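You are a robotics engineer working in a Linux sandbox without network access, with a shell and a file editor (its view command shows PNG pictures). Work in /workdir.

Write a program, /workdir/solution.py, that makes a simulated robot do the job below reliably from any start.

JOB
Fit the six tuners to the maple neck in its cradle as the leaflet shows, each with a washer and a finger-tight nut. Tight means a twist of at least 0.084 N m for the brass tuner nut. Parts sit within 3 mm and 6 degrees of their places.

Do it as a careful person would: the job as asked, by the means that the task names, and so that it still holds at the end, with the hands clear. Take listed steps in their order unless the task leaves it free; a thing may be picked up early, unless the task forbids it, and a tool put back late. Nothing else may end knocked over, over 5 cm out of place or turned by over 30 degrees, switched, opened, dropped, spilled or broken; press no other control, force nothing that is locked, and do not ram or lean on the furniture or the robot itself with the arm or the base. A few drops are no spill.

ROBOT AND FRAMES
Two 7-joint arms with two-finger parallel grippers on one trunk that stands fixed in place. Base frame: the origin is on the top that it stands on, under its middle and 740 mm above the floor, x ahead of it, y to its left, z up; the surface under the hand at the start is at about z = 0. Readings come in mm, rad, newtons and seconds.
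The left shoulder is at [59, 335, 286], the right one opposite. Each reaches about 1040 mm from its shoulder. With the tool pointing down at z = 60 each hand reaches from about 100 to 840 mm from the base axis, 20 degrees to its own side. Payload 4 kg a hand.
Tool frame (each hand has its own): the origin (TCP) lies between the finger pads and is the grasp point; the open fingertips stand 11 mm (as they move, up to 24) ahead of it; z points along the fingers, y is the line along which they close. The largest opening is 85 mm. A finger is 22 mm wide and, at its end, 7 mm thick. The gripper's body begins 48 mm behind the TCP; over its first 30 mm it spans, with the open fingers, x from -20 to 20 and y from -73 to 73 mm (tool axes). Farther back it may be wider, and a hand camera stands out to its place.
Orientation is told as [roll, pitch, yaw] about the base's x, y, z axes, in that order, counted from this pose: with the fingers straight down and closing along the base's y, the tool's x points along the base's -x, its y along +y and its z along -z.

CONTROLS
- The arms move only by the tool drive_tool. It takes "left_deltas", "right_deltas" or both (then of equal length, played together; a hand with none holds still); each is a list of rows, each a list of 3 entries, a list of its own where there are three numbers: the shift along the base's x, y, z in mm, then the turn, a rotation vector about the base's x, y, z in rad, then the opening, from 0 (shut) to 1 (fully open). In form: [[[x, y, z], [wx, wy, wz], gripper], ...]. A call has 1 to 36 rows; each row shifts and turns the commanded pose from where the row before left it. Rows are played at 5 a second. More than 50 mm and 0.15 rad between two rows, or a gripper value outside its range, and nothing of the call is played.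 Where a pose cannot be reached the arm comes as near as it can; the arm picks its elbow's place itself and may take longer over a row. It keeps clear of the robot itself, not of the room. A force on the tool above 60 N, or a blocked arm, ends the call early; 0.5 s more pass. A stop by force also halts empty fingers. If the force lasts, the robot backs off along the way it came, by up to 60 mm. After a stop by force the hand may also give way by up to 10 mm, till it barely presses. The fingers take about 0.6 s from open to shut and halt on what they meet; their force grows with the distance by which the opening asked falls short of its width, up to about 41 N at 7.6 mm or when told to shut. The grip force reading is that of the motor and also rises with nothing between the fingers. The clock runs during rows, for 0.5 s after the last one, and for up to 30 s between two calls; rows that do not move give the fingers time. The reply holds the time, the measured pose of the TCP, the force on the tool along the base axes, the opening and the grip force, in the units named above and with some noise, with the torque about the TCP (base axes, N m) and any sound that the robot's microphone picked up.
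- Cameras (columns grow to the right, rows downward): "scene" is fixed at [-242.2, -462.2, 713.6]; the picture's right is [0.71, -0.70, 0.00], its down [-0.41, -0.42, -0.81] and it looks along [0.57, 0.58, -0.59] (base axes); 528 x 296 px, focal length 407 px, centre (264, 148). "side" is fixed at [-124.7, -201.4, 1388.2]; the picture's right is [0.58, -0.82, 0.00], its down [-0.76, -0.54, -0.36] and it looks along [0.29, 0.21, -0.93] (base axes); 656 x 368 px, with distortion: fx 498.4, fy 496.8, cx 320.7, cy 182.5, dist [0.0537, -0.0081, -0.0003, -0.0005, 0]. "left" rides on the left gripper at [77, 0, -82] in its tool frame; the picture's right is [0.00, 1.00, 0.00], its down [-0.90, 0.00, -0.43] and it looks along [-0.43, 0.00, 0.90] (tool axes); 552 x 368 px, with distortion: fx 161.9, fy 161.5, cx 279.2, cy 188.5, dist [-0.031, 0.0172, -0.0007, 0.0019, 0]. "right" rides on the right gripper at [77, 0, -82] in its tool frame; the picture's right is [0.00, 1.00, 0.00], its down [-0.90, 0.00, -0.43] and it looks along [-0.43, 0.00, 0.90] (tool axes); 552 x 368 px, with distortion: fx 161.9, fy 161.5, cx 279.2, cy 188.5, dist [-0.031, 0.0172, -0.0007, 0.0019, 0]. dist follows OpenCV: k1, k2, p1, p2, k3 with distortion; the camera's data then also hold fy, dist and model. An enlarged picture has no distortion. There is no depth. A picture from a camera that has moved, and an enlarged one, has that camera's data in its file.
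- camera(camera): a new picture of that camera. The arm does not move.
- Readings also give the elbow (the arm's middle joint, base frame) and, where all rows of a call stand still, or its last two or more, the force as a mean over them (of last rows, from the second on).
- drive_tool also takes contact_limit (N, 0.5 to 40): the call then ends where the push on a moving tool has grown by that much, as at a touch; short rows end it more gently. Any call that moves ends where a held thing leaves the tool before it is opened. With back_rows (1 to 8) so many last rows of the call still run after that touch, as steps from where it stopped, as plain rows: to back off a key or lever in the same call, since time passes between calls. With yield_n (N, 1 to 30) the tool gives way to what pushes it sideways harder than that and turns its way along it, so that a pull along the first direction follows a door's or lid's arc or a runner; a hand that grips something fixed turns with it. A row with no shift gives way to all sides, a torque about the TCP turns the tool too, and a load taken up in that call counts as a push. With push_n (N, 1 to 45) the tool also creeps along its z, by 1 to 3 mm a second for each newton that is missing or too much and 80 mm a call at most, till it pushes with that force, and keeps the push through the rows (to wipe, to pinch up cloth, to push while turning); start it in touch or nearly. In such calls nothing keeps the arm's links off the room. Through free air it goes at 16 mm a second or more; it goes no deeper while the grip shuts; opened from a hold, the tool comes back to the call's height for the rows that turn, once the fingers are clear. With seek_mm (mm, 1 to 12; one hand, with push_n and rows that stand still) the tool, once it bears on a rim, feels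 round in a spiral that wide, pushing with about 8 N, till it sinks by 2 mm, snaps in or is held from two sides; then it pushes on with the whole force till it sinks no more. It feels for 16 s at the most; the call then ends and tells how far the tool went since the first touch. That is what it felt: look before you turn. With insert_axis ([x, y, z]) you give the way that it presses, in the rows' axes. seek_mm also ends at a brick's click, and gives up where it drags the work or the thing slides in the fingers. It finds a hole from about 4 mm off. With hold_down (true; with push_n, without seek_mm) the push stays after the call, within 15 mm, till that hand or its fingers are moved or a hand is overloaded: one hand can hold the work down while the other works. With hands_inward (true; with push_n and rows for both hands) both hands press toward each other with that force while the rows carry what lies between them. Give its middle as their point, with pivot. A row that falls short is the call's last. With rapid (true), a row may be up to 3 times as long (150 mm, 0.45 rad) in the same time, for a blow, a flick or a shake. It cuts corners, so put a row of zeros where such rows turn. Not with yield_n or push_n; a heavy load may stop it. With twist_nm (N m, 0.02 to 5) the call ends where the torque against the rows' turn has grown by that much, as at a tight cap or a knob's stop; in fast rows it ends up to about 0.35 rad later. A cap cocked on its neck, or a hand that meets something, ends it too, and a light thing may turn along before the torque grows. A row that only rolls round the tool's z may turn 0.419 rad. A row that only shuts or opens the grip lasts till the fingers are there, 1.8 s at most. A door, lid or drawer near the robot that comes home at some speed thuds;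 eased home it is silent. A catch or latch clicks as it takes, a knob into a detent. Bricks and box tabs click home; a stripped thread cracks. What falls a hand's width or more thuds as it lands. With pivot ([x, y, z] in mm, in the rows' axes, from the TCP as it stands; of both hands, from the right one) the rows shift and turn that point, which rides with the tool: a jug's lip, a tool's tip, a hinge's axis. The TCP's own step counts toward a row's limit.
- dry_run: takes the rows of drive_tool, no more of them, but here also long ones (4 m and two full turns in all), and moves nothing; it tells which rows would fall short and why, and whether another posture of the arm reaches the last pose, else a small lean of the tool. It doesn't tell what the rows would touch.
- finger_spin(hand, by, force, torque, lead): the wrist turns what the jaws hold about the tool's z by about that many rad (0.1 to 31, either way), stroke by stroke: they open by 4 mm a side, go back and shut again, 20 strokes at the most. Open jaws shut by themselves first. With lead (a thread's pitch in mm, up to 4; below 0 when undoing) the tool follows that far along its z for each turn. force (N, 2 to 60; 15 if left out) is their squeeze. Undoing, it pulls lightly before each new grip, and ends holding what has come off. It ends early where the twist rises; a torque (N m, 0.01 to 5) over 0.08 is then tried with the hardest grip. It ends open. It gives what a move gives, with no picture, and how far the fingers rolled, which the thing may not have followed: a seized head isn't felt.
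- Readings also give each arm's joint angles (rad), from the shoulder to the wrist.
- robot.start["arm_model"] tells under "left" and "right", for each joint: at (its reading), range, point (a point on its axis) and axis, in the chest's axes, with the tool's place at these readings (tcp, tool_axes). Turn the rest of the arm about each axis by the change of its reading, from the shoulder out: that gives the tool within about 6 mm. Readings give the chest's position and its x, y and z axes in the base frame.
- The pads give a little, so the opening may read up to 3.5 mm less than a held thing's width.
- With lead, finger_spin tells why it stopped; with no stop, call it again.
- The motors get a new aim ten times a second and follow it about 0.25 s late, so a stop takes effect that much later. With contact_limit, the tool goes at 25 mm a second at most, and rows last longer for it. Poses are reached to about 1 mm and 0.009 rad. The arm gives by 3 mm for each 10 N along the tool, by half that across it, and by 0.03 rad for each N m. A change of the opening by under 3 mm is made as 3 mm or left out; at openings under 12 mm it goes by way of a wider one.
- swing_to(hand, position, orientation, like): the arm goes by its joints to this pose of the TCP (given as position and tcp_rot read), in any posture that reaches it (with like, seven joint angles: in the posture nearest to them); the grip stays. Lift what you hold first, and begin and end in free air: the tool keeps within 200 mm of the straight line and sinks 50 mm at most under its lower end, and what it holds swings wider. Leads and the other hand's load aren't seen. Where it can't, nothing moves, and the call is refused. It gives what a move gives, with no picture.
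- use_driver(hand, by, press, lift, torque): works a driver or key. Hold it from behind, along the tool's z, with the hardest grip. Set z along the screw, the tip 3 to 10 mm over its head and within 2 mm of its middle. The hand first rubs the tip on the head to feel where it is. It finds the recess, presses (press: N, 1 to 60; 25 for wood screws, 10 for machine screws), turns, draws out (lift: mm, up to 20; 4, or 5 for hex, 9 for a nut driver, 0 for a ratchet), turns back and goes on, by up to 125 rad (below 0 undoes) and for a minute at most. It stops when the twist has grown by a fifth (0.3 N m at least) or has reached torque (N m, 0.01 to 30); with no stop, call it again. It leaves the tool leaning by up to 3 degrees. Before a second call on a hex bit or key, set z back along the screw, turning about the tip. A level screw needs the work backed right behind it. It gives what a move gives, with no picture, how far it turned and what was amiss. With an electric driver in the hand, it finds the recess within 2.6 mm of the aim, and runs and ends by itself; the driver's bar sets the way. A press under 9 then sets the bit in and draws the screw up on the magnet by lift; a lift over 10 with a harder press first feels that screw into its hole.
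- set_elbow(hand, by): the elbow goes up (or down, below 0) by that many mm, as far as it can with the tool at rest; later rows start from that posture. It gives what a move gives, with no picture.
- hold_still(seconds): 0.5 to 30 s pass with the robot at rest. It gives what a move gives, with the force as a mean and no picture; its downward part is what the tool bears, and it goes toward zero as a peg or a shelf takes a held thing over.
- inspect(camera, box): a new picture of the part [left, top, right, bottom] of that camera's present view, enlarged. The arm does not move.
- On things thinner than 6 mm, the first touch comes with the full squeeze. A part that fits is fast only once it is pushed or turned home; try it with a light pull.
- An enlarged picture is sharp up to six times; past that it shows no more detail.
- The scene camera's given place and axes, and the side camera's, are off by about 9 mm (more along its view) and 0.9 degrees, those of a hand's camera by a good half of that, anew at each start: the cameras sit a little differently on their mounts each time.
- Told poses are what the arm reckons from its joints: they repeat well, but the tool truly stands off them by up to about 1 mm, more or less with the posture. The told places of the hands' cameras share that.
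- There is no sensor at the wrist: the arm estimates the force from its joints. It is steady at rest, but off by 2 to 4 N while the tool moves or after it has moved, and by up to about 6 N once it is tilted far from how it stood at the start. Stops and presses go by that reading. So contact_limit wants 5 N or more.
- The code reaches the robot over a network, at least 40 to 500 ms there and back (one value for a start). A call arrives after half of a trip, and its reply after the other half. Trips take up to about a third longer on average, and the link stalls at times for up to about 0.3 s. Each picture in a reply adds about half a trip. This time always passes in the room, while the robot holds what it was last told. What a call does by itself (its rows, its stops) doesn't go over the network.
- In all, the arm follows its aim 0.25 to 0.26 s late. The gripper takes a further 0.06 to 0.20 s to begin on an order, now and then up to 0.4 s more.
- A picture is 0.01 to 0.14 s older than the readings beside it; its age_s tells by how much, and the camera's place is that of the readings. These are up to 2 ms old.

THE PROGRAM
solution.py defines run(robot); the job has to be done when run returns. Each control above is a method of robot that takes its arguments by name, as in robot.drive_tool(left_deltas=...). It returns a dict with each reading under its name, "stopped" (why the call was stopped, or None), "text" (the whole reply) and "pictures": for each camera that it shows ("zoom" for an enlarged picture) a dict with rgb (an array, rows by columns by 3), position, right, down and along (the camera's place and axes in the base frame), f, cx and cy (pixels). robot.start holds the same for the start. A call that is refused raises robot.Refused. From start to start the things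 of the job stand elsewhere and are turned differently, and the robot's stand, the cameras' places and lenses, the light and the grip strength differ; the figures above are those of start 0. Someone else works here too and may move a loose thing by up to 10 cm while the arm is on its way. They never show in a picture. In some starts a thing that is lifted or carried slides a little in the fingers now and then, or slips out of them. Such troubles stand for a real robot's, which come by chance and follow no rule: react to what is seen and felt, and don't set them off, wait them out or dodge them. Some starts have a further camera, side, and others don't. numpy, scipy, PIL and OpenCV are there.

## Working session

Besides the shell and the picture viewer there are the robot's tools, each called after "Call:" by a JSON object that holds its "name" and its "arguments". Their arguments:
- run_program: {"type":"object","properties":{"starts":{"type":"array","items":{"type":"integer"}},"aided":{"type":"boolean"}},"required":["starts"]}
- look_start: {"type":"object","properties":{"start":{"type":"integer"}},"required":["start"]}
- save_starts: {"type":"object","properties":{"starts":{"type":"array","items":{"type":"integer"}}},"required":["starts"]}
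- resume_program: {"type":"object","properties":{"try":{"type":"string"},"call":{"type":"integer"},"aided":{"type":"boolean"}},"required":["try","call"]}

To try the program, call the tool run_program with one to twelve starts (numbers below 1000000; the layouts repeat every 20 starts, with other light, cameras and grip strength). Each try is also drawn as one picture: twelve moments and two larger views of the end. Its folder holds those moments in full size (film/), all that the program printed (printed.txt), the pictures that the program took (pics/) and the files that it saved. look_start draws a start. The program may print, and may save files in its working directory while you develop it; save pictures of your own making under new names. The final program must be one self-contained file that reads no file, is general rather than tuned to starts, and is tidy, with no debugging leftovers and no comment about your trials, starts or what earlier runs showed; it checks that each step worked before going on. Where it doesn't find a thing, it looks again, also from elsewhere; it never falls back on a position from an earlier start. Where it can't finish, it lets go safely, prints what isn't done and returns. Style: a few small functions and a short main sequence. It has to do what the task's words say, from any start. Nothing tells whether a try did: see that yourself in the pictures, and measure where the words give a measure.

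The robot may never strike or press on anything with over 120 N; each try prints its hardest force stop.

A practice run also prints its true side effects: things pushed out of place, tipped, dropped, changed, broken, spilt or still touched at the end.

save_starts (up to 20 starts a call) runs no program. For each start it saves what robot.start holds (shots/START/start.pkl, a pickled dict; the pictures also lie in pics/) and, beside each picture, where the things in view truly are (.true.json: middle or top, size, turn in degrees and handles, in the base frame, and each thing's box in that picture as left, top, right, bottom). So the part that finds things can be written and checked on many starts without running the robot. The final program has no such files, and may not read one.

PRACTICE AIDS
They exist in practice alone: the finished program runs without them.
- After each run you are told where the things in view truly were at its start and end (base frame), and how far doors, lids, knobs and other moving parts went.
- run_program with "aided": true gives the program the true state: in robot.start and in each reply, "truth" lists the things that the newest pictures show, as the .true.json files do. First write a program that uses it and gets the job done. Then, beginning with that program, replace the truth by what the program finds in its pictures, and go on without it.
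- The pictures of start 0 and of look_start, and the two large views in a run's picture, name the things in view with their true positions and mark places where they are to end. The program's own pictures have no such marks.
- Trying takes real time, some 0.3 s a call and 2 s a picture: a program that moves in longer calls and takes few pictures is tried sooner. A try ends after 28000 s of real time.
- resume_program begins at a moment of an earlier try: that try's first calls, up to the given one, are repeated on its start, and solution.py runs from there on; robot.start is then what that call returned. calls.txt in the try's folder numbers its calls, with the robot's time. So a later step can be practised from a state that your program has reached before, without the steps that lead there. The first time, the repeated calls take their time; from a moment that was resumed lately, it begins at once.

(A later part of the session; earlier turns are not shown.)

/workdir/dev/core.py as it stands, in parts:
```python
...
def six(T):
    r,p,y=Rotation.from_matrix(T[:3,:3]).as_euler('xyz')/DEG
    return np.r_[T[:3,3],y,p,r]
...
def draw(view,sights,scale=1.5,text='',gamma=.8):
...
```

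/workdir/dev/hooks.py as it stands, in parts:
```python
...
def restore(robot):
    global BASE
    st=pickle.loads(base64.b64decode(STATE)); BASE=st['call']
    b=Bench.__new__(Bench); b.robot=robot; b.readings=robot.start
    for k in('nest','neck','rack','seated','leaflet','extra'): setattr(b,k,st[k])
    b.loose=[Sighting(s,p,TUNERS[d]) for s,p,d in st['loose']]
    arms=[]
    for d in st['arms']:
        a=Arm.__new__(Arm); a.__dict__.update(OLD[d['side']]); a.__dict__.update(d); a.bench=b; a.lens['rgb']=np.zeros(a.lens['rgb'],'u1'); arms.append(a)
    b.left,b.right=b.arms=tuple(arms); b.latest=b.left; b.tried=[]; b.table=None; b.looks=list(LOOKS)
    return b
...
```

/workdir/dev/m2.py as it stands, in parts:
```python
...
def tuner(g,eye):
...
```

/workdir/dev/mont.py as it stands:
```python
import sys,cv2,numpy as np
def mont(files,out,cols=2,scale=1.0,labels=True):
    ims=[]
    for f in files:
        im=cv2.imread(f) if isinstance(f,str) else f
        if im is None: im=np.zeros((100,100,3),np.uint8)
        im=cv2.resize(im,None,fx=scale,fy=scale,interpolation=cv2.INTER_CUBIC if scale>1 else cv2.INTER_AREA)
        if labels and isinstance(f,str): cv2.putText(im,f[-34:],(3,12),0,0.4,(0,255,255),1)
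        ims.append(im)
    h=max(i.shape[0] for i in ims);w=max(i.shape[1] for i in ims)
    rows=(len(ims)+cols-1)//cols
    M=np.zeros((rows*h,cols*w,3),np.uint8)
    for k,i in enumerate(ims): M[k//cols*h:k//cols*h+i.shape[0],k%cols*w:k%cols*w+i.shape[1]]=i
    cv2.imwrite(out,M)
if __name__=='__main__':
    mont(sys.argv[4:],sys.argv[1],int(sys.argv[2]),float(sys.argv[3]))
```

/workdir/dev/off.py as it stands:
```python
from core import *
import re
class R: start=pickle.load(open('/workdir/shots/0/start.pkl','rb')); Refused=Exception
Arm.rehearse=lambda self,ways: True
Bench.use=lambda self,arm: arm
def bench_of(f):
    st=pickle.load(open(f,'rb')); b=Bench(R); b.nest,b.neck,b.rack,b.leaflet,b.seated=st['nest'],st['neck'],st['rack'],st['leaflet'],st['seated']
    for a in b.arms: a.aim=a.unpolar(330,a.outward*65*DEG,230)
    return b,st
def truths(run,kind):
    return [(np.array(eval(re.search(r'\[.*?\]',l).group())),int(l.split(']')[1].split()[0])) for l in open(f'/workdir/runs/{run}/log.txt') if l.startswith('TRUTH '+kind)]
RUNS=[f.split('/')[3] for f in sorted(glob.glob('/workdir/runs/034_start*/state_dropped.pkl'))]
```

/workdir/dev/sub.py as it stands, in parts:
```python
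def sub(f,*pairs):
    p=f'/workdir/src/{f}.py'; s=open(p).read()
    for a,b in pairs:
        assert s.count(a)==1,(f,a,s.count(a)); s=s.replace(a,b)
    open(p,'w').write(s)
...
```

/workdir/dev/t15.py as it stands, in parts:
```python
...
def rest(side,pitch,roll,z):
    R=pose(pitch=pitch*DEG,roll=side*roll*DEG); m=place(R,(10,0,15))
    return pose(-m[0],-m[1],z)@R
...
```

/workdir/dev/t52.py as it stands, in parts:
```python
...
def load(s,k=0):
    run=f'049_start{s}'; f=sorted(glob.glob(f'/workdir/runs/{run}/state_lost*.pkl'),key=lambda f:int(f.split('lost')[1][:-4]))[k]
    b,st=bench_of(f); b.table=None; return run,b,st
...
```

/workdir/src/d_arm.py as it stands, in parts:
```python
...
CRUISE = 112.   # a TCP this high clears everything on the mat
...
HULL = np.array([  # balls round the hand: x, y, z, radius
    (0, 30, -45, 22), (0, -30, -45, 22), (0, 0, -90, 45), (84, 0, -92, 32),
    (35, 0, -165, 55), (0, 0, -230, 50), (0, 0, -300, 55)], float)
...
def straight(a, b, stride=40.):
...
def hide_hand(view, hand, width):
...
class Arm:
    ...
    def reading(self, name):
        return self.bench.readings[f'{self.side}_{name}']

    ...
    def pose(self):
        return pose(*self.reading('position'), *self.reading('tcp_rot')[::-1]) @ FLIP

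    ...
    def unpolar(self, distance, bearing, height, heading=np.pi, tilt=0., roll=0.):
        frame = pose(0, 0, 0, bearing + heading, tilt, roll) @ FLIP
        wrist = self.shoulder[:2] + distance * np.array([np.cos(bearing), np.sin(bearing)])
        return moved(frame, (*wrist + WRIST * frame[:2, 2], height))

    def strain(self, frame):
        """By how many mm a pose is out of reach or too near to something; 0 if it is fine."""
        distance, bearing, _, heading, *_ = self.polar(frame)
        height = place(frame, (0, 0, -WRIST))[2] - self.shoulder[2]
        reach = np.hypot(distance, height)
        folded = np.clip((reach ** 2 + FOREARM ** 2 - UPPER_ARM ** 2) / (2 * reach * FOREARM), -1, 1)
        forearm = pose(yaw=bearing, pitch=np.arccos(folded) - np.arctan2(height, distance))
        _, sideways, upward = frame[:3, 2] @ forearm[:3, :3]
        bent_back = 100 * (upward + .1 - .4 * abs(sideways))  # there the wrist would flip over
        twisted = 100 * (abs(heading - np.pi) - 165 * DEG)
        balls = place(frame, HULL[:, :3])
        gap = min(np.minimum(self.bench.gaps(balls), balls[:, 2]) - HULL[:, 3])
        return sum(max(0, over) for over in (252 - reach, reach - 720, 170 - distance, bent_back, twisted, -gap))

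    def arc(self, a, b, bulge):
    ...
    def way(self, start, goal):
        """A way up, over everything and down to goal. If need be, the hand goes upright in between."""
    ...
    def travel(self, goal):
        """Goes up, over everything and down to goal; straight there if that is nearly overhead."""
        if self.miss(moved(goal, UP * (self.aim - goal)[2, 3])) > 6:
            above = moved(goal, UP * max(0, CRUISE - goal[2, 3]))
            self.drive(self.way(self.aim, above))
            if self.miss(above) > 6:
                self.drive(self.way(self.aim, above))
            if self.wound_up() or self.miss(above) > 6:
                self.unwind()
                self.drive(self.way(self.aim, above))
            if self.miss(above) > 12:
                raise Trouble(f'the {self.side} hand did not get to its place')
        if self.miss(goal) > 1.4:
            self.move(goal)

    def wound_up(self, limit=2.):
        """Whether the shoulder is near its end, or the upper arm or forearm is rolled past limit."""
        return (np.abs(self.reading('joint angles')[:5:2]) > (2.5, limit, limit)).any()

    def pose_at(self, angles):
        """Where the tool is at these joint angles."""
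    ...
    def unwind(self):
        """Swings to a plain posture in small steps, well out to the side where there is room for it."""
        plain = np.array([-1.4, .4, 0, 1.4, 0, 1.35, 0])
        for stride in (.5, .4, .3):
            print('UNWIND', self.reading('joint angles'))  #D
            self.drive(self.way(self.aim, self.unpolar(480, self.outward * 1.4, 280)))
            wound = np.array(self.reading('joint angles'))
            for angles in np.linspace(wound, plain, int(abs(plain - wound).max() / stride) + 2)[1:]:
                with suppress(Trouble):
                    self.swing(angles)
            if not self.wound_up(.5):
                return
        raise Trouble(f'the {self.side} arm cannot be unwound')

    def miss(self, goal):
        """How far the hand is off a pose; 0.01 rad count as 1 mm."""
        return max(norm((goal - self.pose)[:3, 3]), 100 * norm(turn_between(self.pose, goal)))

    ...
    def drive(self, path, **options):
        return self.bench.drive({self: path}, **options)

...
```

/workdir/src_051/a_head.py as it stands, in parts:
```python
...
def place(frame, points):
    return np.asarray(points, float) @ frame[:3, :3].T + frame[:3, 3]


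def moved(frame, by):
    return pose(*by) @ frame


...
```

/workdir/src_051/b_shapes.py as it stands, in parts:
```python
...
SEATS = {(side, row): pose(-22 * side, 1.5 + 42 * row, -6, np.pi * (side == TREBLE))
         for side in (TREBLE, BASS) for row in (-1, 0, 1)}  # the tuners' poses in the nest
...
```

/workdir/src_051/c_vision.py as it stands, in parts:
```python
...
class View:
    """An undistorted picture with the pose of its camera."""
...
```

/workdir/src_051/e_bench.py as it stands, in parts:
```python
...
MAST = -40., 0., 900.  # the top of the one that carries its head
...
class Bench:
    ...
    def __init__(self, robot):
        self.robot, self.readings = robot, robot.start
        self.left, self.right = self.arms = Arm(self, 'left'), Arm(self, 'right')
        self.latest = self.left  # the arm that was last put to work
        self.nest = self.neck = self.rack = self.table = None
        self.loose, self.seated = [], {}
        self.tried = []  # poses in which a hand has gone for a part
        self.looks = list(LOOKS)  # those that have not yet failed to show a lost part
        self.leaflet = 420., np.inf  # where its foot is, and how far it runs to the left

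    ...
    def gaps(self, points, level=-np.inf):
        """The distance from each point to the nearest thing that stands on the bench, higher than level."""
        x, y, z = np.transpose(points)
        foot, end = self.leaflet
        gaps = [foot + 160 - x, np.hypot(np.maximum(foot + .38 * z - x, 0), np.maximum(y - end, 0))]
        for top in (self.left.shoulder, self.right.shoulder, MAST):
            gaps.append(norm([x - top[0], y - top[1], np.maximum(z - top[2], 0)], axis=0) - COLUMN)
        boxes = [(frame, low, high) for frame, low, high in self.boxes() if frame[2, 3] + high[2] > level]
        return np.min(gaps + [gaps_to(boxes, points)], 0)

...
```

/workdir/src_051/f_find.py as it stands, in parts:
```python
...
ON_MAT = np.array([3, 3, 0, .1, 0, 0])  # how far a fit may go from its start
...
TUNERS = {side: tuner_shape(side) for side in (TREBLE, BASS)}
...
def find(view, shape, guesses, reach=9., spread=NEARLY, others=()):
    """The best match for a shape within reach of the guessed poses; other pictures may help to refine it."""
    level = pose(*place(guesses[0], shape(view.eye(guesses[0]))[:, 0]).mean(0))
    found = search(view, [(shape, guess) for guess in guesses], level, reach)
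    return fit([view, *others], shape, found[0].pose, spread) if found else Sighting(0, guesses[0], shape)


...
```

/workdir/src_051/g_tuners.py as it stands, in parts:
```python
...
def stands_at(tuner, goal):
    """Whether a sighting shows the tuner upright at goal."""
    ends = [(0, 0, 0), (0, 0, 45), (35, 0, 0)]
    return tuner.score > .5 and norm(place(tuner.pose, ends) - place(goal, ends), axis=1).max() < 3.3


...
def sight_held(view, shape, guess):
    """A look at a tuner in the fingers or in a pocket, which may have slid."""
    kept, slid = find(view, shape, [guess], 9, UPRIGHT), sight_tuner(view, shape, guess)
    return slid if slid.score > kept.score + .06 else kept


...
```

View /workdir/view/a.png

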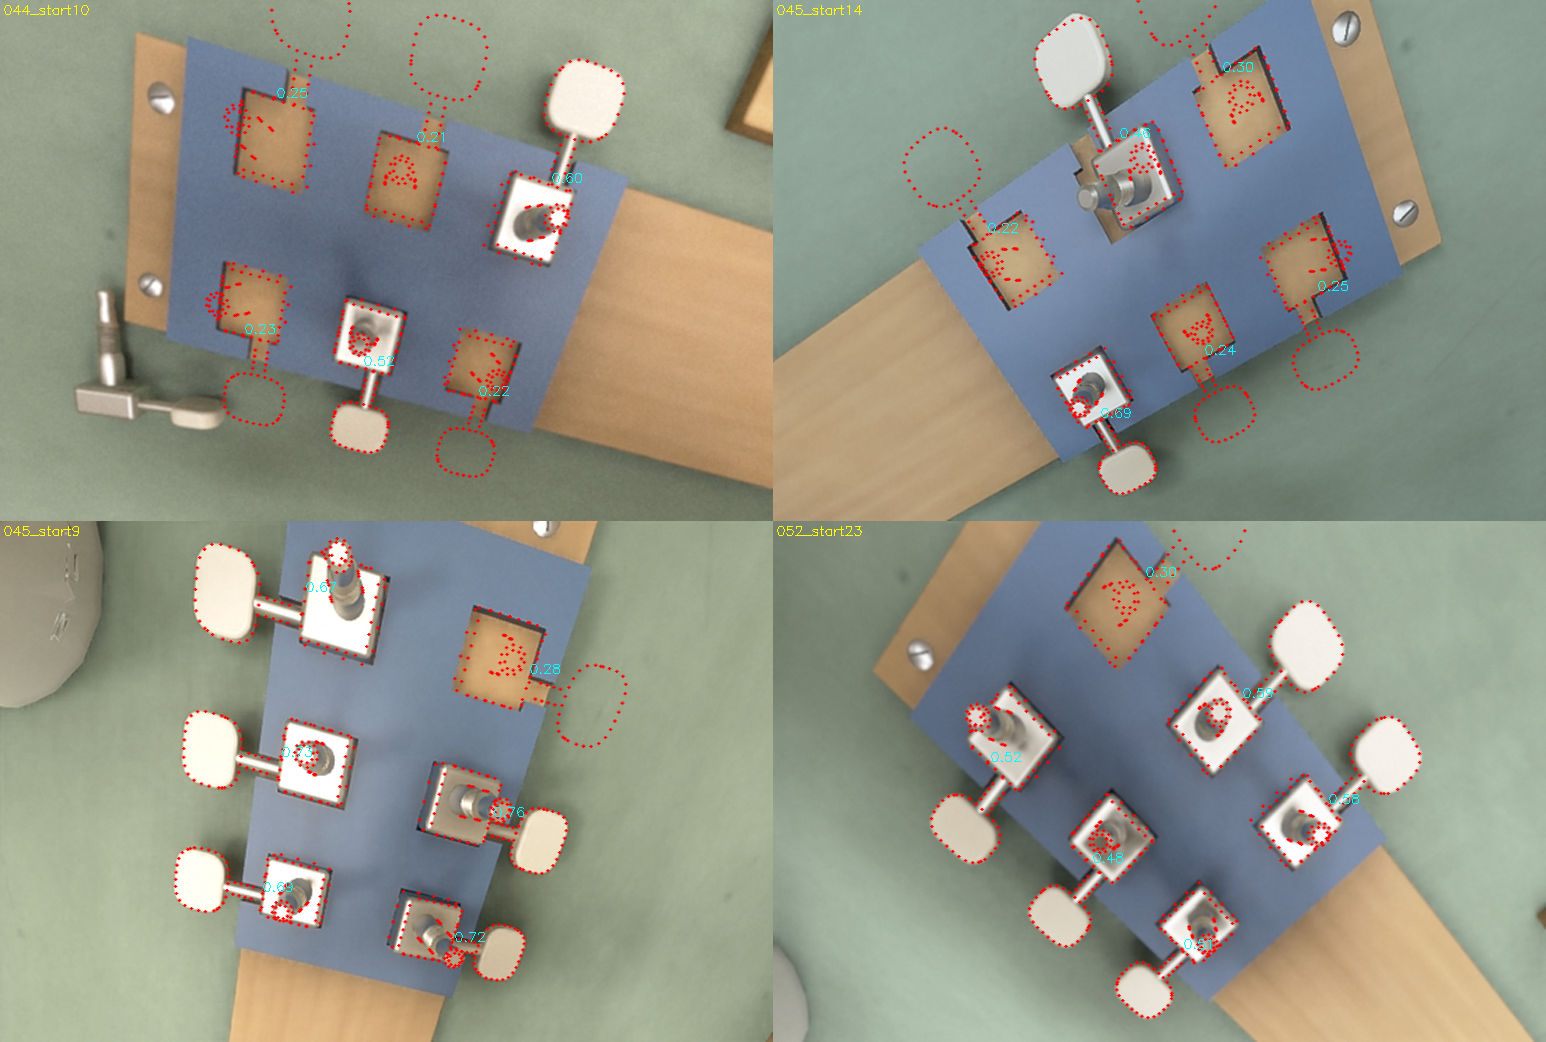

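```bash
cd /workdir; cat src/h_neck.py src/i_rings.py | cut -c1-220
```

```text
# ---------------------------------------------------------------- the neck

NECK_LIFT = 105.  # with the headstock's face this high, the neck clears the posts even if it sags
IN_HANDS = np.array([2, 2, 2, .01, .01, .01])


def neck_grip(y, heading, tilt, depth=6.):
    return tool((0, y, 11 * abs(np.sin(tilt * DEG)) - depth), heading * DEG, tilt * DEG, 74 if y > -90 else 48)


HEAD_GRIPS = [neck_grip(-21, -90, tilt, depth) for tilt in range(-15, 16, 5) for depth in (12.5, 6)] + [
    neck_grip(y, -90, tilt) for y in range(-110, -201, -30) for tilt in range(20, 36, 5)]
HEEL_GRIPS = [neck_grip(y, heading, tilt)
              for y in range(-440, -279, 40) for heading in (90, -90) for tilt in range(-24, 25, 12)]


def lifted(neck):
    return moved(neck, UP * (NECK_LIFT - neck[2, 3]))


def cradled(nest):
    """The neck's pose in the cradle."""
    return nest @ pose(0, 1.5, 19.5)


def plan_neck(bench):
    """A grip for each hand, with which both can take the neck all the way."""
    stops = [bench.neck, *straight(lifted(bench.neck), lifted(cradled(bench.nest)), 60), cradled(bench.nest)]

    def cost(grips):
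        head, heel = grips
        blocked = sum(not is_clear(bench, bench.neck @ grip, FULL) for grip in grips)
        leaning = 2 * abs(tilt_of(head)) + 3 * abs(tilt_of(heel))
        return (heel[1, 3] - 2 * head[1, 3] + 10 * head[2, 3]) / 100 + leaning + 10 * blocked

    def works(grips):
        head, heel = (place(grip, HULL[:, :3]) for grip in grips)
        if (norm(head[:, None] - heel, axis=2) - HULL[:, 3:] - HULL[:, 3]).min() < 45:
            return False
        return not any(arm.strain(stop @ grip) for stop in stops for arm, grip in zip(bench.arms, grips))

    grips = cheapest(itertools.product(HEAD_GRIPS, HEEL_GRIPS), cost, works)
    if grips is None:
        raise Trouble('the neck is out of reach')
    return grips


def carry(bench, neck, goal, stride=25., **options):
    """Moves both hands so that the neck between them goes from its pose to goal."""
    way = straight(neck, goal, stride)
    return bench.drive({arm: [step @ inv(neck) @ arm.aim for step in way] for arm in bench.arms}, **options)


def both_grip(bench, opening):
    for arm in bench.arms:
        arm.opening = opening
    bench.drive({arm: [arm.aim] for arm in bench.arms})


def sight_neck(bench):
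    """Finds the neck afresh. It may have been moved, or dropped onto something."""
    left, heights = bench.left, np.arange(14.5, 75, 15)
    guesses = [pose(*bench.neck[:2, 3], z, pitch=roll * DEG) for z in heights for roll in (0, 14, -14, 28, -28, 42, -42)]
    head = find_again(bench, 'neck', head_shape, guesses, 200)
    views = [look(left, place(head, (0, y, 0)), 200, 330, 0.) for y in (-20, -160)]
    head = find(views[0], head_shape, [head]).pose
    level = fit(views, neck_shape, pose(*head[:2, 3], 15, yaw_of(head)), ON_MAT)
    askew = max((fit(views, neck_shape, head @ pose(roll=slope), FREELY, 2.5) for slope in np.arange(-2, 3) * .04),
                key=score_of)
    print('neck %.2f' % level.score, six(level.pose), '%.2f' % askew.score, six(askew.pose))  #D
    bench.neck = level.pose if level.score > askew.score - .1 else askew.pose


def aim_at_posts(bench, grip):
    """Looks at the nest as the left hand will stand over it; gives the neck's goal."""
    left = bench.use(bench.left)
    left.travel(lifted(cradled(bench.nest)) @ grip)
    nest = find(left.view(bench.nest[:3, 3], 170), nest_shape, [bench.nest])
    print('   nest %.2f' % nest.score, six(inv(bench.nest) @ nest.pose))  #D
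    return cradled(nest.pose if nest.score > .35 else bench.nest)


def take_neck(bench, grips):
    """Grips the neck with both hands; gives its pose in the left one."""
    left, hands = bench.left, dict(zip(bench.arms, grips))
    for arm, grip in hands.items():
        arm.opening = FULL
        arm.travel(moved(bench.neck @ grip, UP * 45))
    seen = find(left.view(place(bench.neck, (0, -20, 0)), 170), head_shape, [bench.neck])
    print('   neck near %.2f' % seen.score, six(inv(bench.neck) @ seen.pose))  #D
    if seen.score < .5:
        raise Trouble('the neck is not where it was')
    for arm, grip in hands.items():
        arm.move(moved(seen.pose @ grip, UP * 30))
    bench.shift(hands, UP * -30, 5, contact_limit=10)
    if max(arm.miss(seen.pose @ grip) for arm, grip in hands.items()) > 4:
        bench.tried += [seen.pose @ grip for grip in grips]
        raise Trouble('the fingers met something beside the neck')
    held = inv(left.pose) @ seen.pose
    both_grip(bench, 0)
    print('   widths', left.width, bench.right.width)  #D
    if not all(38 < arm.width < 80 for arm in hands):
        raise Trouble('the fingers missed the neck')
    return held


def lower_neck(bench, held, goal):
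    """Lowers the held neck over the posts; tells whether it went all the way."""
    left, stages = bench.left, (NECK_LIFT - goal[2, 3], 46, 20, -4)
    carry(bench, left.aim @ held, lifted(goal))
    for height, stop in zip(stages, stages[1:]):
        view = left.view(place(goal, (0, 0, height)), 150)
        seen = max((find(view, head_shape, [moved(left.pose @ held, UP * -sag)], 9, IN_HANDS) for sag in (0, 7, 14)),
                   key=score_of)
        print('   in hand %.2f' % seen.score, six(inv(left.pose @ held) @ seen.pose))  #D
        if seen.score < .4:
            raise Trouble('the neck has slid in the fingers')
        held, begin = inv(left.pose) @ seen.pose, moved(goal, UP * min(height - 3, (seen.pose - goal)[2, 3]))
        carry(bench, left.aim @ held, begin)
        carry(bench, begin, moved(goal, UP * stop), 1.5, contact_limit=12)
        print('   down', six(inv(goal) @ left.pose @ held))  #D
        if (left.pose @ held - goal)[2, 3] > max(stop, 0) + 2.5:
            carry(bench, left.aim @ held, lifted(left.aim @ held), 5)
            return False
    return True


def move_neck(bench, rest):
    """Takes the neck to the cradle; if it has fallen on the tuners or does not go over them, back to its rest."""
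    sight_neck(bench)
    left, grips, fallen = bench.left, plan_neck(bench), apart(bench.neck, bench.nest) < 120
    print('   grips', tsix(grips[0]), tsix(grips[1]))  #D
    goal = aim_at_posts(bench, grips[0])
    held = take_neck(bench, grips)
    try:
        carry(bench, left.aim @ held, lifted(left.aim @ held))
        if fallen or not any(lower_neck(bench, held, goal @ pose(*nudge)) for nudge in NUDGES[:5]):
            carry(bench, left.aim @ held, lifted(rest))
            raise Trouble('the neck has to be set aside')
    finally:
        bench.neck = moved(goal, (left.pose @ held - goal)[:3, 3] * [1, 1, 0])
    both_grip(bench, FULL)
    bench.shift(bench.arms, UP * 60)


def is_cradled(bench):
    goal = cradled(bench.nest)
    bench.left.opening = FULL
    view = look(bench.left, goal[:3, 3], 150, 170)
    seen = find(view, posts_shape, [goal], 9, IN_HANDS)
    outline = fit([view], outline_shape, seen.pose, NEARLY)
    print('   set %.2f %.2f' % (seen.score, outline.score), six(inv(goal) @ seen.pose))  #D
    if min(seen.score, outline.score) < .45 or norm((outline.pose - goal)[:3, 3]) > 4:
        return False
    bench.neck = moved(goal, (seen.pose - goal)[:3, 3])
    return True


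def fit_neck(bench):
    rest = bench.neck
    for _ in range(7):
        succeeds(move_neck, bench, rest)
        if is_cradled(bench):
            return
        if apart(bench.neck, bench.nest) > 120:
            fit_tuners(bench)
    raise Trouble('the neck cannot be brought into the cradle')


# ---------------------------------------------------------------- washers and nuts

TILTS = np.array([0, 4, -4, 8, -8, 12, -12, 16, -16, 21, -21]) * DEG
POST = 19.5  # how far a post stands out of the headstock
IN_FINGERS = np.array([2, 1, .3, .03, .01, .003])
ON_POST = np.array([.5, .5, 1, .2, 0, 0])
# Heights are those of the top face. A ring is let go at release above the headstock and slides on toward seat.
# With a score of least it counts as seen there. give tells how far it may be off in the fingers.
Kind = namedtuple('Kind', 'name shape size thickness peg seat release least give grips')
WASHERS = Kind('washer', washer_shape, size=16, thickness=1.6, peg=-21, seat=1.6, release=5.4, least=.3,
               give=IN_FINGERS, grips=[tool((0, 0, -4.5), h, tilt, 16) for h in HEADINGS[::4] for tilt in TILTS])
NUTS = Kind('nut', nut_shape, size=13, thickness=6, peg=21, seat=7.6, release=14, least=.36,
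            give=IN_FINGERS, grips=[tool((0, 0, -5.5), h, tilt, 13) for h in HEADINGS[::4] for tilt in TILTS])
JUTTING = WASHERS._replace(  # a washer that juts over a corner, with its x pointing inward
    release=9, grips=[pose(1, 0, -1.6, 0, tilt * DEG) @ tool((-11, 0, -4.4), heading, 0, 16)
                      for tilt in range(0, 25, 3) for heading in (np.pi, 0)])


def pegs(bench, kind):
    return [bench.rack @ pose(kind.peg, y, kind.thickness - WASHERS.thickness) for y in range(-100, 101, 40)]


def foot_of(neck, hole):
    """The place where a post leaves the headstock."""
    return pose(*place(neck, (*hole, 0)))


def goals_at(bench, kind, hole):
    return [foot_of(bench.neck, hole) @ pose(0, 0, kind.release, heading) for heading in HEADINGS]


def posts_shift(bench, view):
    """How far off their known places a picture shows the posts; not at all if it does not show them."""
    seen = find(view, posts_shape, [bench.neck], 4)
    print('   neck %.2f' % seen.score, six(inv(bench.neck) @ seen.pose)[:3])  #D
    return (seen.pose - bench.neck)[:3, 3] * (seen.score > .25)


def sight_on_post(arm, kind, hole):
    """A look at the washer or nut on a post; gives the match, and how far it is above its seat."""
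    view = arm.view(place(arm.bench.neck, (*hole, 8)), 90)
    foot = moved(foot_of(arm.bench.neck, hole), posts_shift(arm.bench, view))
    heights, turns = ((0, 2.5, 5, 7.5), (0, 20, 40)) if kind.name == 'nut' else ((0, 4, 8), (0,))
    seen = max((fit([view], kind.shape, foot @ pose(0, 0, kind.seat + z, turn * DEG), ON_POST, 1)
                for z in heights for turn in turns), key=score_of)
    print('   %s on post %.2f' % (kind.name, seen.score), six(inv(foot @ pose(z=kind.seat)) @ seen.pose)[:4], hole)  #D
    return seen, seen.pose[2, 3] - foot[2, 3] - kind.seat


def is_on_post(arm, kind, hole):
    return sight_on_post(arm, kind, hole)[0].score > kind.least


def look_at_post(bench, hole):
    """Brings the left hand's camera to where it has a clear view of a post."""
    arm, foot = bench.left, foot_of(bench.neck, hole)
    stands = [foot @ tool((0, 0, 30), heading, tilt) for tilt in TILTS for heading in HEADINGS]
    stand = cheapest(stands, lambda stand: abs(tilt_of(stand)) + .1 * np.cos(arm.polar(stand)[3]), arm.may_reach)
    if stand is None:
        raise Trouble('a post cannot be looked at')
    arm.opening = 40
    bench.use(arm).travel(stand)
    return arm


def take_ring(arm, kind, ring, grip):
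    """Picks a washer or a nut up; gives its pose in the hand."""
    arm.bench.tried.append(ring @ grip)
    arm.opening = kind.size + 11
    arm.bench.use(arm).travel(moved(ring @ grip, UP * 22))
    seen = find(arm.view(ring[:3, 3], 70), kind.shape, [ring], 6, ON_MAT)
    print('   pick %.2f' % seen.score, six(inv(ring) @ seen.pose)[:4])  #D
    if seen.score < .3:
        raise Trouble(f'a {kind.name} is not where it was')
    goal = seen.pose @ grip
    arm.move(moved(goal, UP * 12))
    arm.feel(goal)
    arm.grip(0)
    while kind is JUTTING and 16.3 < arm.width < 22 and norm((goal - arm.aim)[:3, 3]) < 3:  # they met the corner
        print('   corner', arm.width)  #D
        back = moved(arm.aim, (15.2 - arm.width) / 2 * ring[:3, 0])
        arm.grip(kind.size + 8)
        arm.move(back)
        arm.grip(0)
    held = inv(arm.pose) @ seen.pose
    print('   width', arm.width, six(inv(grip) @ inv(held))[:3])  #D
    if abs(arm.width - kind.size) > 3.5:
        arm.grip(kind.size + 11)
        raise Trouble(f'the fingers missed a {kind.name}')
    return held


def put_ring(arm, kind, held, goal):
    """Lowers a held washer or nut over its post to goal, and lets go."""
    clear = POST + kind.thickness + 4 - kind.release
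    arm.travel(moved(goal @ inv(held), UP * (clear + 10)))
    for nudge in NUDGES[:5]:
        view = arm.view(place(goal, (0, 0, clear)), 110)
        seen = find(view, kind.shape, [arm.pose @ held], 6, kind.give)
        print('   in hand %.2f' % seen.score, six(inv(arm.pose @ held) @ seen.pose))  #D
        if seen.score < .33:
            raise Trouble(f'a {kind.name} has slid in the fingers')
        held = inv(arm.pose) @ seen.pose
        aim = moved(goal, posts_shift(arm.bench, view)) @ pose(*nudge) @ inv(held)
        arm.move(moved(aim, UP * clear))
        short = arm.feel(aim)
        print('   short %.1f' % short)  #D
        if short < 4.5:
            arm.grip(kind.size + 8)
            arm.rise(25)
            return
        arm.move(moved(aim, UP * (clear + 10)))
    raise Trouble(f'a {kind.name} does not go over its post')


def fit_ring(bench, kind, ring, hole):
    """Takes a washer or a nut to a post; gives False if no hand can get at it."""
    chosen = plan(bench, ring, kind.grips, goals_at(bench, kind, hole))
    if chosen:
        arm, grip, goal = chosen
        print(kind.name, arm.side, tsix(grip)[3:5], tsix(ring @ grip)[3:], six(goal)[3], bench.robot.n, bench.readings['t'])  #D
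        put_ring(arm, kind, take_ring(arm, kind, ring, grip), goal)
        if not is_on_post(arm, kind, hole):
            raise Trouble(f'a {kind.name} is not to be seen on its post')
    return bool(chosen)


def sight_rack(bench, kind):
    """Finds the rack afresh; gives the pegs that carry a washer, or a nut."""
    bench.rack = find_again(bench, 'rack', board_shape, [bench.rack], 330)
    view = bench.left.view(bench.rack[:3, 3], 280)
    return [peg for peg in pegs(bench, kind) if find(view, kind.shape, turned(peg, (0, 20, -20)), 3, ON_MAT).score > .5]


def fit_spares(bench, kind, bare, near):
    """Takes what is on the pegs, or a part that has gone astray, to the bare posts, and strikes those off."""
    spares = sight_rack(bench, kind)
    print('   spares', len(spares), 'bare', len(bare))  #D
    if len(spares) < len(bare) and (kind is NUTS or not spares):  # a stray nut could be in the way of the others
        fit_stray(bench, kind, find_stray(bench, kind, near, spares), bare[0])
        bare.pop(0)
        return
    for ring, hole in list(zip(spares, bare)):
        if not fit_ring(bench, kind, ring, hole):
            raise Trouble(f'a {kind.name} is out of reach')
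        bare.remove(hole)


def fit_rings(bench, kind):
    """Brings a washer, or a nut, onto each post."""
    bare, near = list(HOLES), bench.neck[:3, 3]
    for _ in range(20):
        if not succeeds(fit_spares, bench, kind, bare, near):
            near = bench.latest.aim[:3, 3]
            bare = [hole for hole in bare if not is_on_post(look_at_post(bench, hole), kind, hole)]
        if not bare:
            return
        if not bench.looks:
            break
    raise Trouble(f'a {kind.name} cannot be brought onto its post')


def fit_washers(bench):
    fit_rings(bench, WASHERS)


def fit_nuts(bench):
    fit_rings(bench, NUTS)
```

```bash
cd /workdir; cat src/a_head.py src/k_tighten.py | cut -c1-220; cat dev/sub.py dev/build.py
```

```text
"""Fits six tuners to a guitar neck: tuners into the nest, neck over the posts, washers, nuts.

Lengths are in mm, angles in rad, and poses are 4 x 4 matrices in the base frame. Things are found
by laying the edges of their shapes over the pictures of the hand cameras.
"""
import itertools
from collections import namedtuple
from contextlib import suppress
from functools import partial

import cv2
import numpy as np
from numpy.linalg import inv, norm
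from scipy import fft, ndimage
from scipy.sparse.csgraph import dijkstra
from scipy.spatial import KDTree
from scipy.spatial.transform import Rotation

DEG = np.pi / 180
UP = np.array([0., 0., 1.])


class Trouble(Exception):
    """A step did not work out."""


# ---------------------------------------------------------------- poses

def pose(x=0., y=0., z=0., yaw=0., pitch=0., roll=0.):
    matrix = np.eye(4)
    matrix[:3, :3] = Rotation.from_euler('xyz', [roll, pitch, yaw]).as_matrix()
    matrix[:3, 3] = x, y, z
    return matrix


def place(frame, points):
    return np.asarray(points, float) @ frame[:3, :3].T + frame[:3, 3]


def moved(frame, by):
    return pose(*by) @ frame


def yaw_of(frame):
    return np.arctan2(-frame[0, 1], frame[1, 1])


def turn_between(a, b):
    return Rotation.from_matrix(b[:3, :3] @ a[:3, :3].T).as_rotvec()


def lean(frame):
    """The angle between a pose's z axis and the vertical."""
    return np.arccos(np.clip(frame[2, 2], -1, 1))


def apart(a, b):
    """Distance between two poses, seen from above."""
    return norm(a[:2, 3] - b[:2, 3])



# ---------------------------------------------------------------- tightening

SIXTH = 60 * DEG
PITCH = 1.


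class Spanner:
    """A hand that works a nut. It swings clockwise about the post, from its start through its stroke."""

    def __init__(self, arm, seat, heading, tilt, stroke):
        self.arm, self.seat, self.stroke, self.angle = arm, seat, stroke, 0.
        self.start = tool((0, 0, -4.8), heading, tilt, NUTS.size)

    def at(self, angle, sink=0.):
        return self.seat @ pose(z=-sink, yaw=-angle) @ self.start

    def way(self, a, b, sink=0.):
        shares = np.linspace(0, 1, int(abs(b - a) / .4) + 2)[1:]
        return [self.at(a + share * (b - a), share * sink) for share in shares]

    def fits(self):
        way = self.way(0, self.stroke)
        return not any(map(self.arm.strain, way)) and self.arm.reaches(self.at(0), then=way)

    def rise(self):
        self.arm.opening = NUTS.size + 8
        self.arm.bench.use(self.arm).travel(self.at(self.angle, -25))

    def straddle(self, nut):
        """Goes down with the open jaws square to the nut's flats."""
        self.angle = (yaw_of(self.start) - yaw_of(nut)) % SIXTH
        self.arm.move(self.at(self.angle, -18))
        if self.arm.feel(self.at(self.angle)) > 2.5:
            raise Trouble('the jaws do not go down round a nut')

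    def turn(self, by, opening):
        """Turns the nut on, as far as the stroke allows; gives the jaws' width."""
        end = min(self.angle + by, self.stroke)
        way = self.way(self.angle, end, .3 + PITCH * (end - self.angle) / (2 * np.pi))
        self.arm.opening, self.angle = opening, end
        if self.arm.drive([self.arm.aim] + way, rapid=True, twist_nm=.9):
            raise Trouble('the hand is held up at a nut')
        print('     stroke', self.arm.width, self.arm.reading('finger_force'), self.arm.reading('torque')[2], '%.1f' % (self.arm.pose - self.at(end))[2, 3])  #D
        return self.arm.width

    def back(self):
        """Opens and swings back by whole sixths, to the next pair of flats."""
        begin = (self.angle + 1e-6) % SIXTH
        self.arm.opening = NUTS.size + 8
        self.arm.drive([self.arm.aim] + self.way(self.angle, begin), rapid=True)
        self.arm.settle(self.at(begin))
        self.angle = begin

    def run_down(self, turns):
        """Spins the nut with a light grip, by so many turns or till the jaws slip on it."""
        for _ in range(int(turns * 2 * np.pi / self.stroke) + 1):
            width = self.turn(self.stroke, NUTS.size - 3)
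            self.back()
            if abs(width - NUTS.size) > .9:
                return

    def snug(self):
        """Turns on with the full grip. The nut is tight once its corners force the jaws apart."""
        narrowest = np.inf
        for _ in range(8):
            if self.angle > self.stroke - .01:
                self.back()
                narrowest = np.inf
            if narrowest == np.inf:
                self.arm.grip(0)
                narrowest = self.arm.width
            width = self.turn(20 * DEG, 0)
            if narrowest > NUTS.size - 1.5 and width > narrowest + .9:
                return True
            narrowest = min(narrowest, width)
        return False


def spanner_for(bench, seat):
    """The most upright hand that can work a nut, with its longest stroke."""
    for tilt, sixths, arm, heading in itertools.product(TILTS, (4, 3, 2, 1), bench.arms, HEADINGS):
        spanner = Spanner(arm, seat, heading, tilt, sixths * SIXTH)
        if not arm.strain(spanner.at(0)) and spanner.fits():
            return spanner
    raise Trouble('a nut is out of reach')


def tighten(bench, hole):
    spanner = spanner_for(bench, foot_of(bench.neck, hole) @ pose(z=NUTS.seat))
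    print('  tighten', spanner.arm.side, tsix(spanner.start)[3:5], round(spanner.stroke / DEG))  #D
    tight = False
    for _ in range(8):
        spanner.rise()
        nut, gap = sight_on_post(spanner.arm, NUTS, hole)
        if tight and gap < 1.5:
            return
        spanner.seat = pose(*nut.pose[:2, 3], spanner.seat[2, 3])
        spanner.straddle(nut.pose)
        if gap > 1.2:
            spanner.run_down(gap / PITCH)
        else:
            tight = spanner.snug()
            spanner.arm.grip(NUTS.size + 8)
    raise Trouble('a nut does not get tight')


def tighten_nuts(bench):
    for hole in HOLES:
        if not any(succeeds(tighten, bench, hole) for _ in range(3)):
            raise Trouble('a nut cannot be tightened')
def sub(f,*pairs):
    p=f'/workdir/src/{f}.py'; s=open(p).read()
    for a,b in pairs:
        assert s.count(a)==1,(f,a,s.count(a)); s=s.replace(a,b)
    open(p,'w').write(s)
def between(f,a,b,new):
    p=f'/workdir/src/{f}.py'; s=open(p).read()
    i=s.index(a); j=s.index(b,i) if b else len(s)
    open(p,'w').write(s[:i]+new+s[j:])
import glob,sys,base64,pickle
def text(extra=(),final=False):
    out=''.join(open(f).read() for f in sorted(glob.glob('/workdir/src/*.py')))
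    keep,drop=('  #F','  #D') if final else ('  #D','  #F')
    out='\n'.join(l[:-4] if l.endswith(keep) else l for l in out.split('\n') if not l.endswith(drop))
    for f in extra:
        if f.endswith('.pkl'):
            raw=open(f,'rb').read(); out+='\nSTATE=%r\n'%base64.b64encode(raw); print('resume at call',pickle.loads(raw)['call'])
        else: out+='\n'+open(f).read()
    return out
if __name__=='__main__':
    open('/workdir/solution.py','w').write((text(final=True) if sys.argv[1:]==['final'] else text(sys.argv[1:])).rstrip()+'\n')
```

```bash
cd /workdir/dev; cat > p60.py <<'E'
from sub import *
sub('d_arm',
("""        balls = place(frame, HULL[:, :3])
        gap = min(np.minimum(self.bench.gaps(balls), balls[:, 2]) - HULL[:, 3])
        return sum(max(0, over) for over in (252 - reach, reach - 720, 170 - distance, bent_back, twisted, -gap))
""","""        excess = 252 - reach, reach - 720, 170 - distance, bent_back, twisted, -self.room(frame)
        return sum(max(0, over) for over in excess)

    def room(self, frame):
        \"\"\"How far the hand at a pose is from the nearest thing, leaving its fingers aside.\"\"\"
        balls = place(frame, HULL[:, :3])
        return min(np.minimum(self.bench.gaps(balls), balls[:, 2]) - HULL[:, 3])
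"""),
("""            self.drive(self.way(self.aim, above))
            if self.miss(above) > 6:
                self.drive(self.way(self.aim, above))
            if self.wound_up() or self.miss(above) > 6:
                self.unwind()
                self.drive(self.way(self.aim, above))
""","""            self.cruise(above)
            if self.wound_up() or self.miss(above) > 6:
                self.unwind()
                self.cruise(above)
"""),
("""    def wound_up(self""","""    def cruise(self, goal):
        \"\"\"Takes the way to goal. If the robot itself holds the hand up, it backs off the nearest column and goes on.\"\"\"
        for _ in range(3):
            self.drive(self.way(self.aim, goal))
            if self.miss(goal) < 6:
                return
            away = min((self.aim[:2, 3] - top[:2] for top in self.bench.columns), key=norm)
            if self.miss(goal) > 40 and norm(away) < 220 and self.aim[2, 3] > CRUISE - 5:
                print('BACK OFF', away)  #D
                self.drive(straight(self.aim, moved(self.aim, (*50 * away / norm(away), 0))))

    def wound_up(self"""),
("""            self.drive(self.way(self.aim, self.unpolar(480, self.outward * 1.4, 280)))
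            wound = np.array(self.reading('joint angles'))
""","""            self.cruise(self.unpolar(480, self.outward * 1.4, 280))
            wound = np.array(self.reading('joint angles'))
            passed = [self.pose_at(angles) for angles in np.linspace(wound, plain, 30)]
            if any(self.room(frame) < 0 or frame[2, 3] < CRUISE for frame in passed):
                break
"""))
sub('e_bench',
("""        self.latest = self.left  #""","""        self.columns = self.left.shoulder, self.right.shoulder, MAST  # their tops
        self.latest = self.left  #"""),
("for top in (self.left.shoulder, self.right.shoulder, MAST):","for top in self.columns:"))
sub('g_tuners',
('''    """Whether a sighting shows the tuner upright at goal."""
    ends = [(0, 0, 0), (0, 0, 45), (35, 0, 0)]
    return tuner.score > .5 and norm(place(tuner.pose, ends) - place(goal, ends), axis=1).max() < 3.3
''','''    """Whether a sighting shows the tuner upright at goal. One picture tells heights less well than the rest."""
    ends = [(0, 0, 0), (0, 0, 45), (35, 0, 0)]
    return tuner.score > .39 and norm((place(tuner.pose, ends) - place(goal, ends)) * (1, 1, .4), axis=1).max() < 3.3
'''))
s=open('hooks.py').read()
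s=s.replace("b.latest=b.left;","b.latest=b.left; b.columns=b.left.shoulder,b.right.shoulder,MAST;")
open('hooks.py','w').write(s)
E
python3 p60.py; cat > t65.py <<'E'
from off import *
n=0
for f in sorted(glob.glob('/workdir/runs/0[45]*/calls.pkl')):
    run=f.split('/')[3]
    try: b,st=bench_of(f'/workdir/runs/{run}/state_get_ready.pkl')
    except Exception: continue
    C=pickle.load(open(f,'rb'))
    for d in st['arms']:
        a=getattr(b,d['side']); 
        for k in ('model','joints','home'): setattr(a,k,d[k])
    plain = np.array([-1.4, .4, 0, 1.4, 0, 1.35, 0])
    for i,(name,k,r) in enumerate(C):
        if name=='swing_to' and C[i-1][0]=='drive_tool':
            a=getattr(b,k['hand']); w=np.array(C[i-1][2][a.side+'_joint angles'])
            P=[a.pose_at(x) for x in np.linspace(w,plain,30)]
            room=min(map(a.room,P)); z=min(p[2,3] for p in P); n+=1
            if room<40 or z<200: print(run,i,a.side,C[i-1][2][a.side+'_position'],'%.0f %.0f'%(room,z))
print(n)
E
python3 t65.py | cut -c1-150 | tail -30
cat > t66.py <<'E'
from core import *
from multiprocessing import Pool
D=pickle.load(open('counts.pkl','rb'))
def job(x):
    run,n,d,nest,lab=x
    d=dict(d); d['rgb']=cv2.imdecode(d['jpg'],1); v=View(d,d['camera']); hide_hand(v,d['tool'],d['width'])
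    o=[]
    for key,seat in SEATS.items():
        p=nest@seat; s=sight_held(v,TUNERS[key[0]],p)
        if stands_at(s,p)!=(lab[key]==1): o.append((run,n,key,lab[key],round(float(s.score),2),six(inv(p)@s.pose)))
    return o
for r in sum(Pool(2).map(job,D),[]): print(*r)
E
OMP_NUM_THREADS=1 python3 t66.py | cut -c1-150
```

```text
047_start8 374 left [28.9, -11.6, 199.3] -60 199
047_start8 403 left [-93.3, -76.4, 199.2] -20 194
048_start0 819 left [-47.6, 93.9, 200.4] -36 200
048_start0 928 left [-129.6, 739.8, 22.7] -32 22
048_start1 307 left [200.8, 534.2, 120.9] 123 121
048_start1 735 left [195.9, 506.0, 118.0] 121 118
048_start10 709 left [196.2, 530.6, 121.2] 123 121
048_start10 815 left [206.1, 521.9, 115.0] 118 115
048_start10 899 left [205.6, 522.6, 115.6] 118 116
048_start13 256 left [190.5, 526.6, 116.4] 119 116
048_start13 702 left [249.7, 584.5, 196.5] 201 196
048_start13 748 left [248.1, 585.1, 197.1] 201 197
048_start13 796 left [249.1, 584.9, 197.0] 201 197
048_start4 944 left [-36.6, -73.5, 197.2] -41 197
048_start8 490 left [183.6, 560.4, 180.7] 125 181
049_start10 900 left [35.0, -28.4, 196.3] -32 197
049_start13 359 left [172.2, 533.6, 122.3] 125 122
049_start13 843 left [183.1, 562.5, 182.5] 153 182
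049_start4 763 left [240.6, 542.1, 114.0] 117 114
049_start6 398 left [-6.8, 80.3, 208.6] -32 209
049_start6 470 left [-0.5, -234.5, 199.4] -25 199
049_start6 483 left [-45.8, -64.0, 200.5] -49 200
049_start6 532 left [-129.5, 67.0, 280.1] -103 280
049_start6 558 left [-171.7, -58.1, 199.8] -1 170
052_start36 427 left [204.3, 535.0, 115.5] 119 115
052_start38 397 left [227.0, 541.6, 119.5] 123 120
052_start44 311 left [228.6, 537.0, 118.9] 122 119
052_start48 125 right [188.1, 336.7, 129.5] -100 130
052_start54 345 left [222.7, 530.1, 115.4] 121 116
480
043_start12 262 (1, -1) 1 0.44 [ 1.03 -3.77  0.03 -1.07 -0.09  0.01]
043_start12 262 (1, 0) 1 0.44 [ 0.63 -3.59  0.03 -0.77 -0.1   0.01]
043_start12 262 (1, 1) 1 0.37 [ 0.1  -3.82  0.02 -0.63 -0.1   0.03]
043_start12 262 (-1, -1) 1 0.42 [-0.73  3.43  0.   -0.18 -0.    0.  ]
043_start12 262 (-1, 0) 1 0.43 [-0.16  3.34  0.   -0.66 -0.03  0.01]
043_start12 262 (-1, 1) 1 0.46 [ 0.3   3.58  0.02 -0.57 -0.05  0.02]
045_start14 81 (1, 0) 1 0.46 [ 0.44 -6.36  0.07 -3.66 -0.05  0.06]
045_start9 91 (-1, 0) 1 0.3 [-0.24  0.43 -0.02  2.78 -0.01  0.02]
045_start9 403 (-1, -1) 1 0.72 [-0.86 -0.07  3.05 -0.24 13.2   0.72]
045_start9 403 (-1, 0) 1 0.76 [-0.84  0.27  3.16  0.17 13.29  0.22]
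045_start9 523 (-1, -1) 1 0.71 [-1.85  0.3   3.47  0.96 15.97  0.93]
```

```bash
cd /workdir/dev; grep -B4 -A2 UNWIND ../runs/052_start36/log.txt | sed 's/np.float64//g' | sed -E "s/'F'.*'w'//" | cut -c1-300 | tail -8; cat > t67.py <<'E'
from core import *
D=pickle.load(open('counts.pkl','rb'))
ims=[]
for run,n,d,nest,lab in D:
    if (run,n) in (('043_start12',262),('045_start9',91)):
        d=dict(d); d['rgb']=cv2.imdecode(d['jpg'],1); v=View(d,d['camera']); hide_hand(v,d['tool'],d['width'])
        N=find(v,nest_shape,[nest],9,ON_MAT); print(N.score,six(inv(nest)@N.pose))
        S=[sight_held(v,TUNERS[k[0]],N.pose@s) for k,s in SEATS.items()]
        ims.append(draw(v,S+[N],1.4,run))
cv2.imwrite('../view/a.png',np.hstack(ims[:2]))
E
python3 t67.py | cut -c1-150
```

```text
--
   pick 0.67 [-0.3   1.29  0.    0.56]
   width 12.9 [ 0.04 -0.19 -0.77]
#425 drive_tool {'left_deltas': 19} t 935.7 ('l', [201.9, 530.7, 113.0], [-0.003, -0.067, 3.138], , 12.9, 30.0) ['left hand out of reach, approached as far as the arm can: row 15 (row 15: joint 1 at its end (1 is at the shoulder); short by 22.0 mm and 0.0 rad)']
#426 drive_tool {'left_deltas': 6} t 936.9 ('l', [202.4, 531.7, 112.9], [-0.004, -0.066, 3.133], , 12.9, 29.9) ['left hand out of reach, approached as far as the arm can: row 2 (row 2: joint 1 at its end (1 is at the shoulder); short by 27.0 mm and 0.0 rad)']
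UNWIND [-3.065, -0.848, -1.492, 2.349, -0.909, 1.094, 2.147]
#427 drive_tool {'left_deltas': 13} t 938.2 ('l', [204.3, 535.0, 115.5], [-0.014, -0.063, -3.142], , 12.9, 29.8) ['left hand out of reach, approached as far as the arm can: row 2 (row 2: joint 1 at its end (1 is at the shoulder); short by 21.0 mm and 0.122 rad)']
    [-2.684, -0.534, -1.22, 2.154, -0.677, 1.086, 1.634] 0.7062023626735443
0.13890848313712598 [-0.03  0.03  0.    0.03  0.    0.  ]
0.7749441827097119 [-0.02  0.01  0.   -0.04  0.    0.  ]
```

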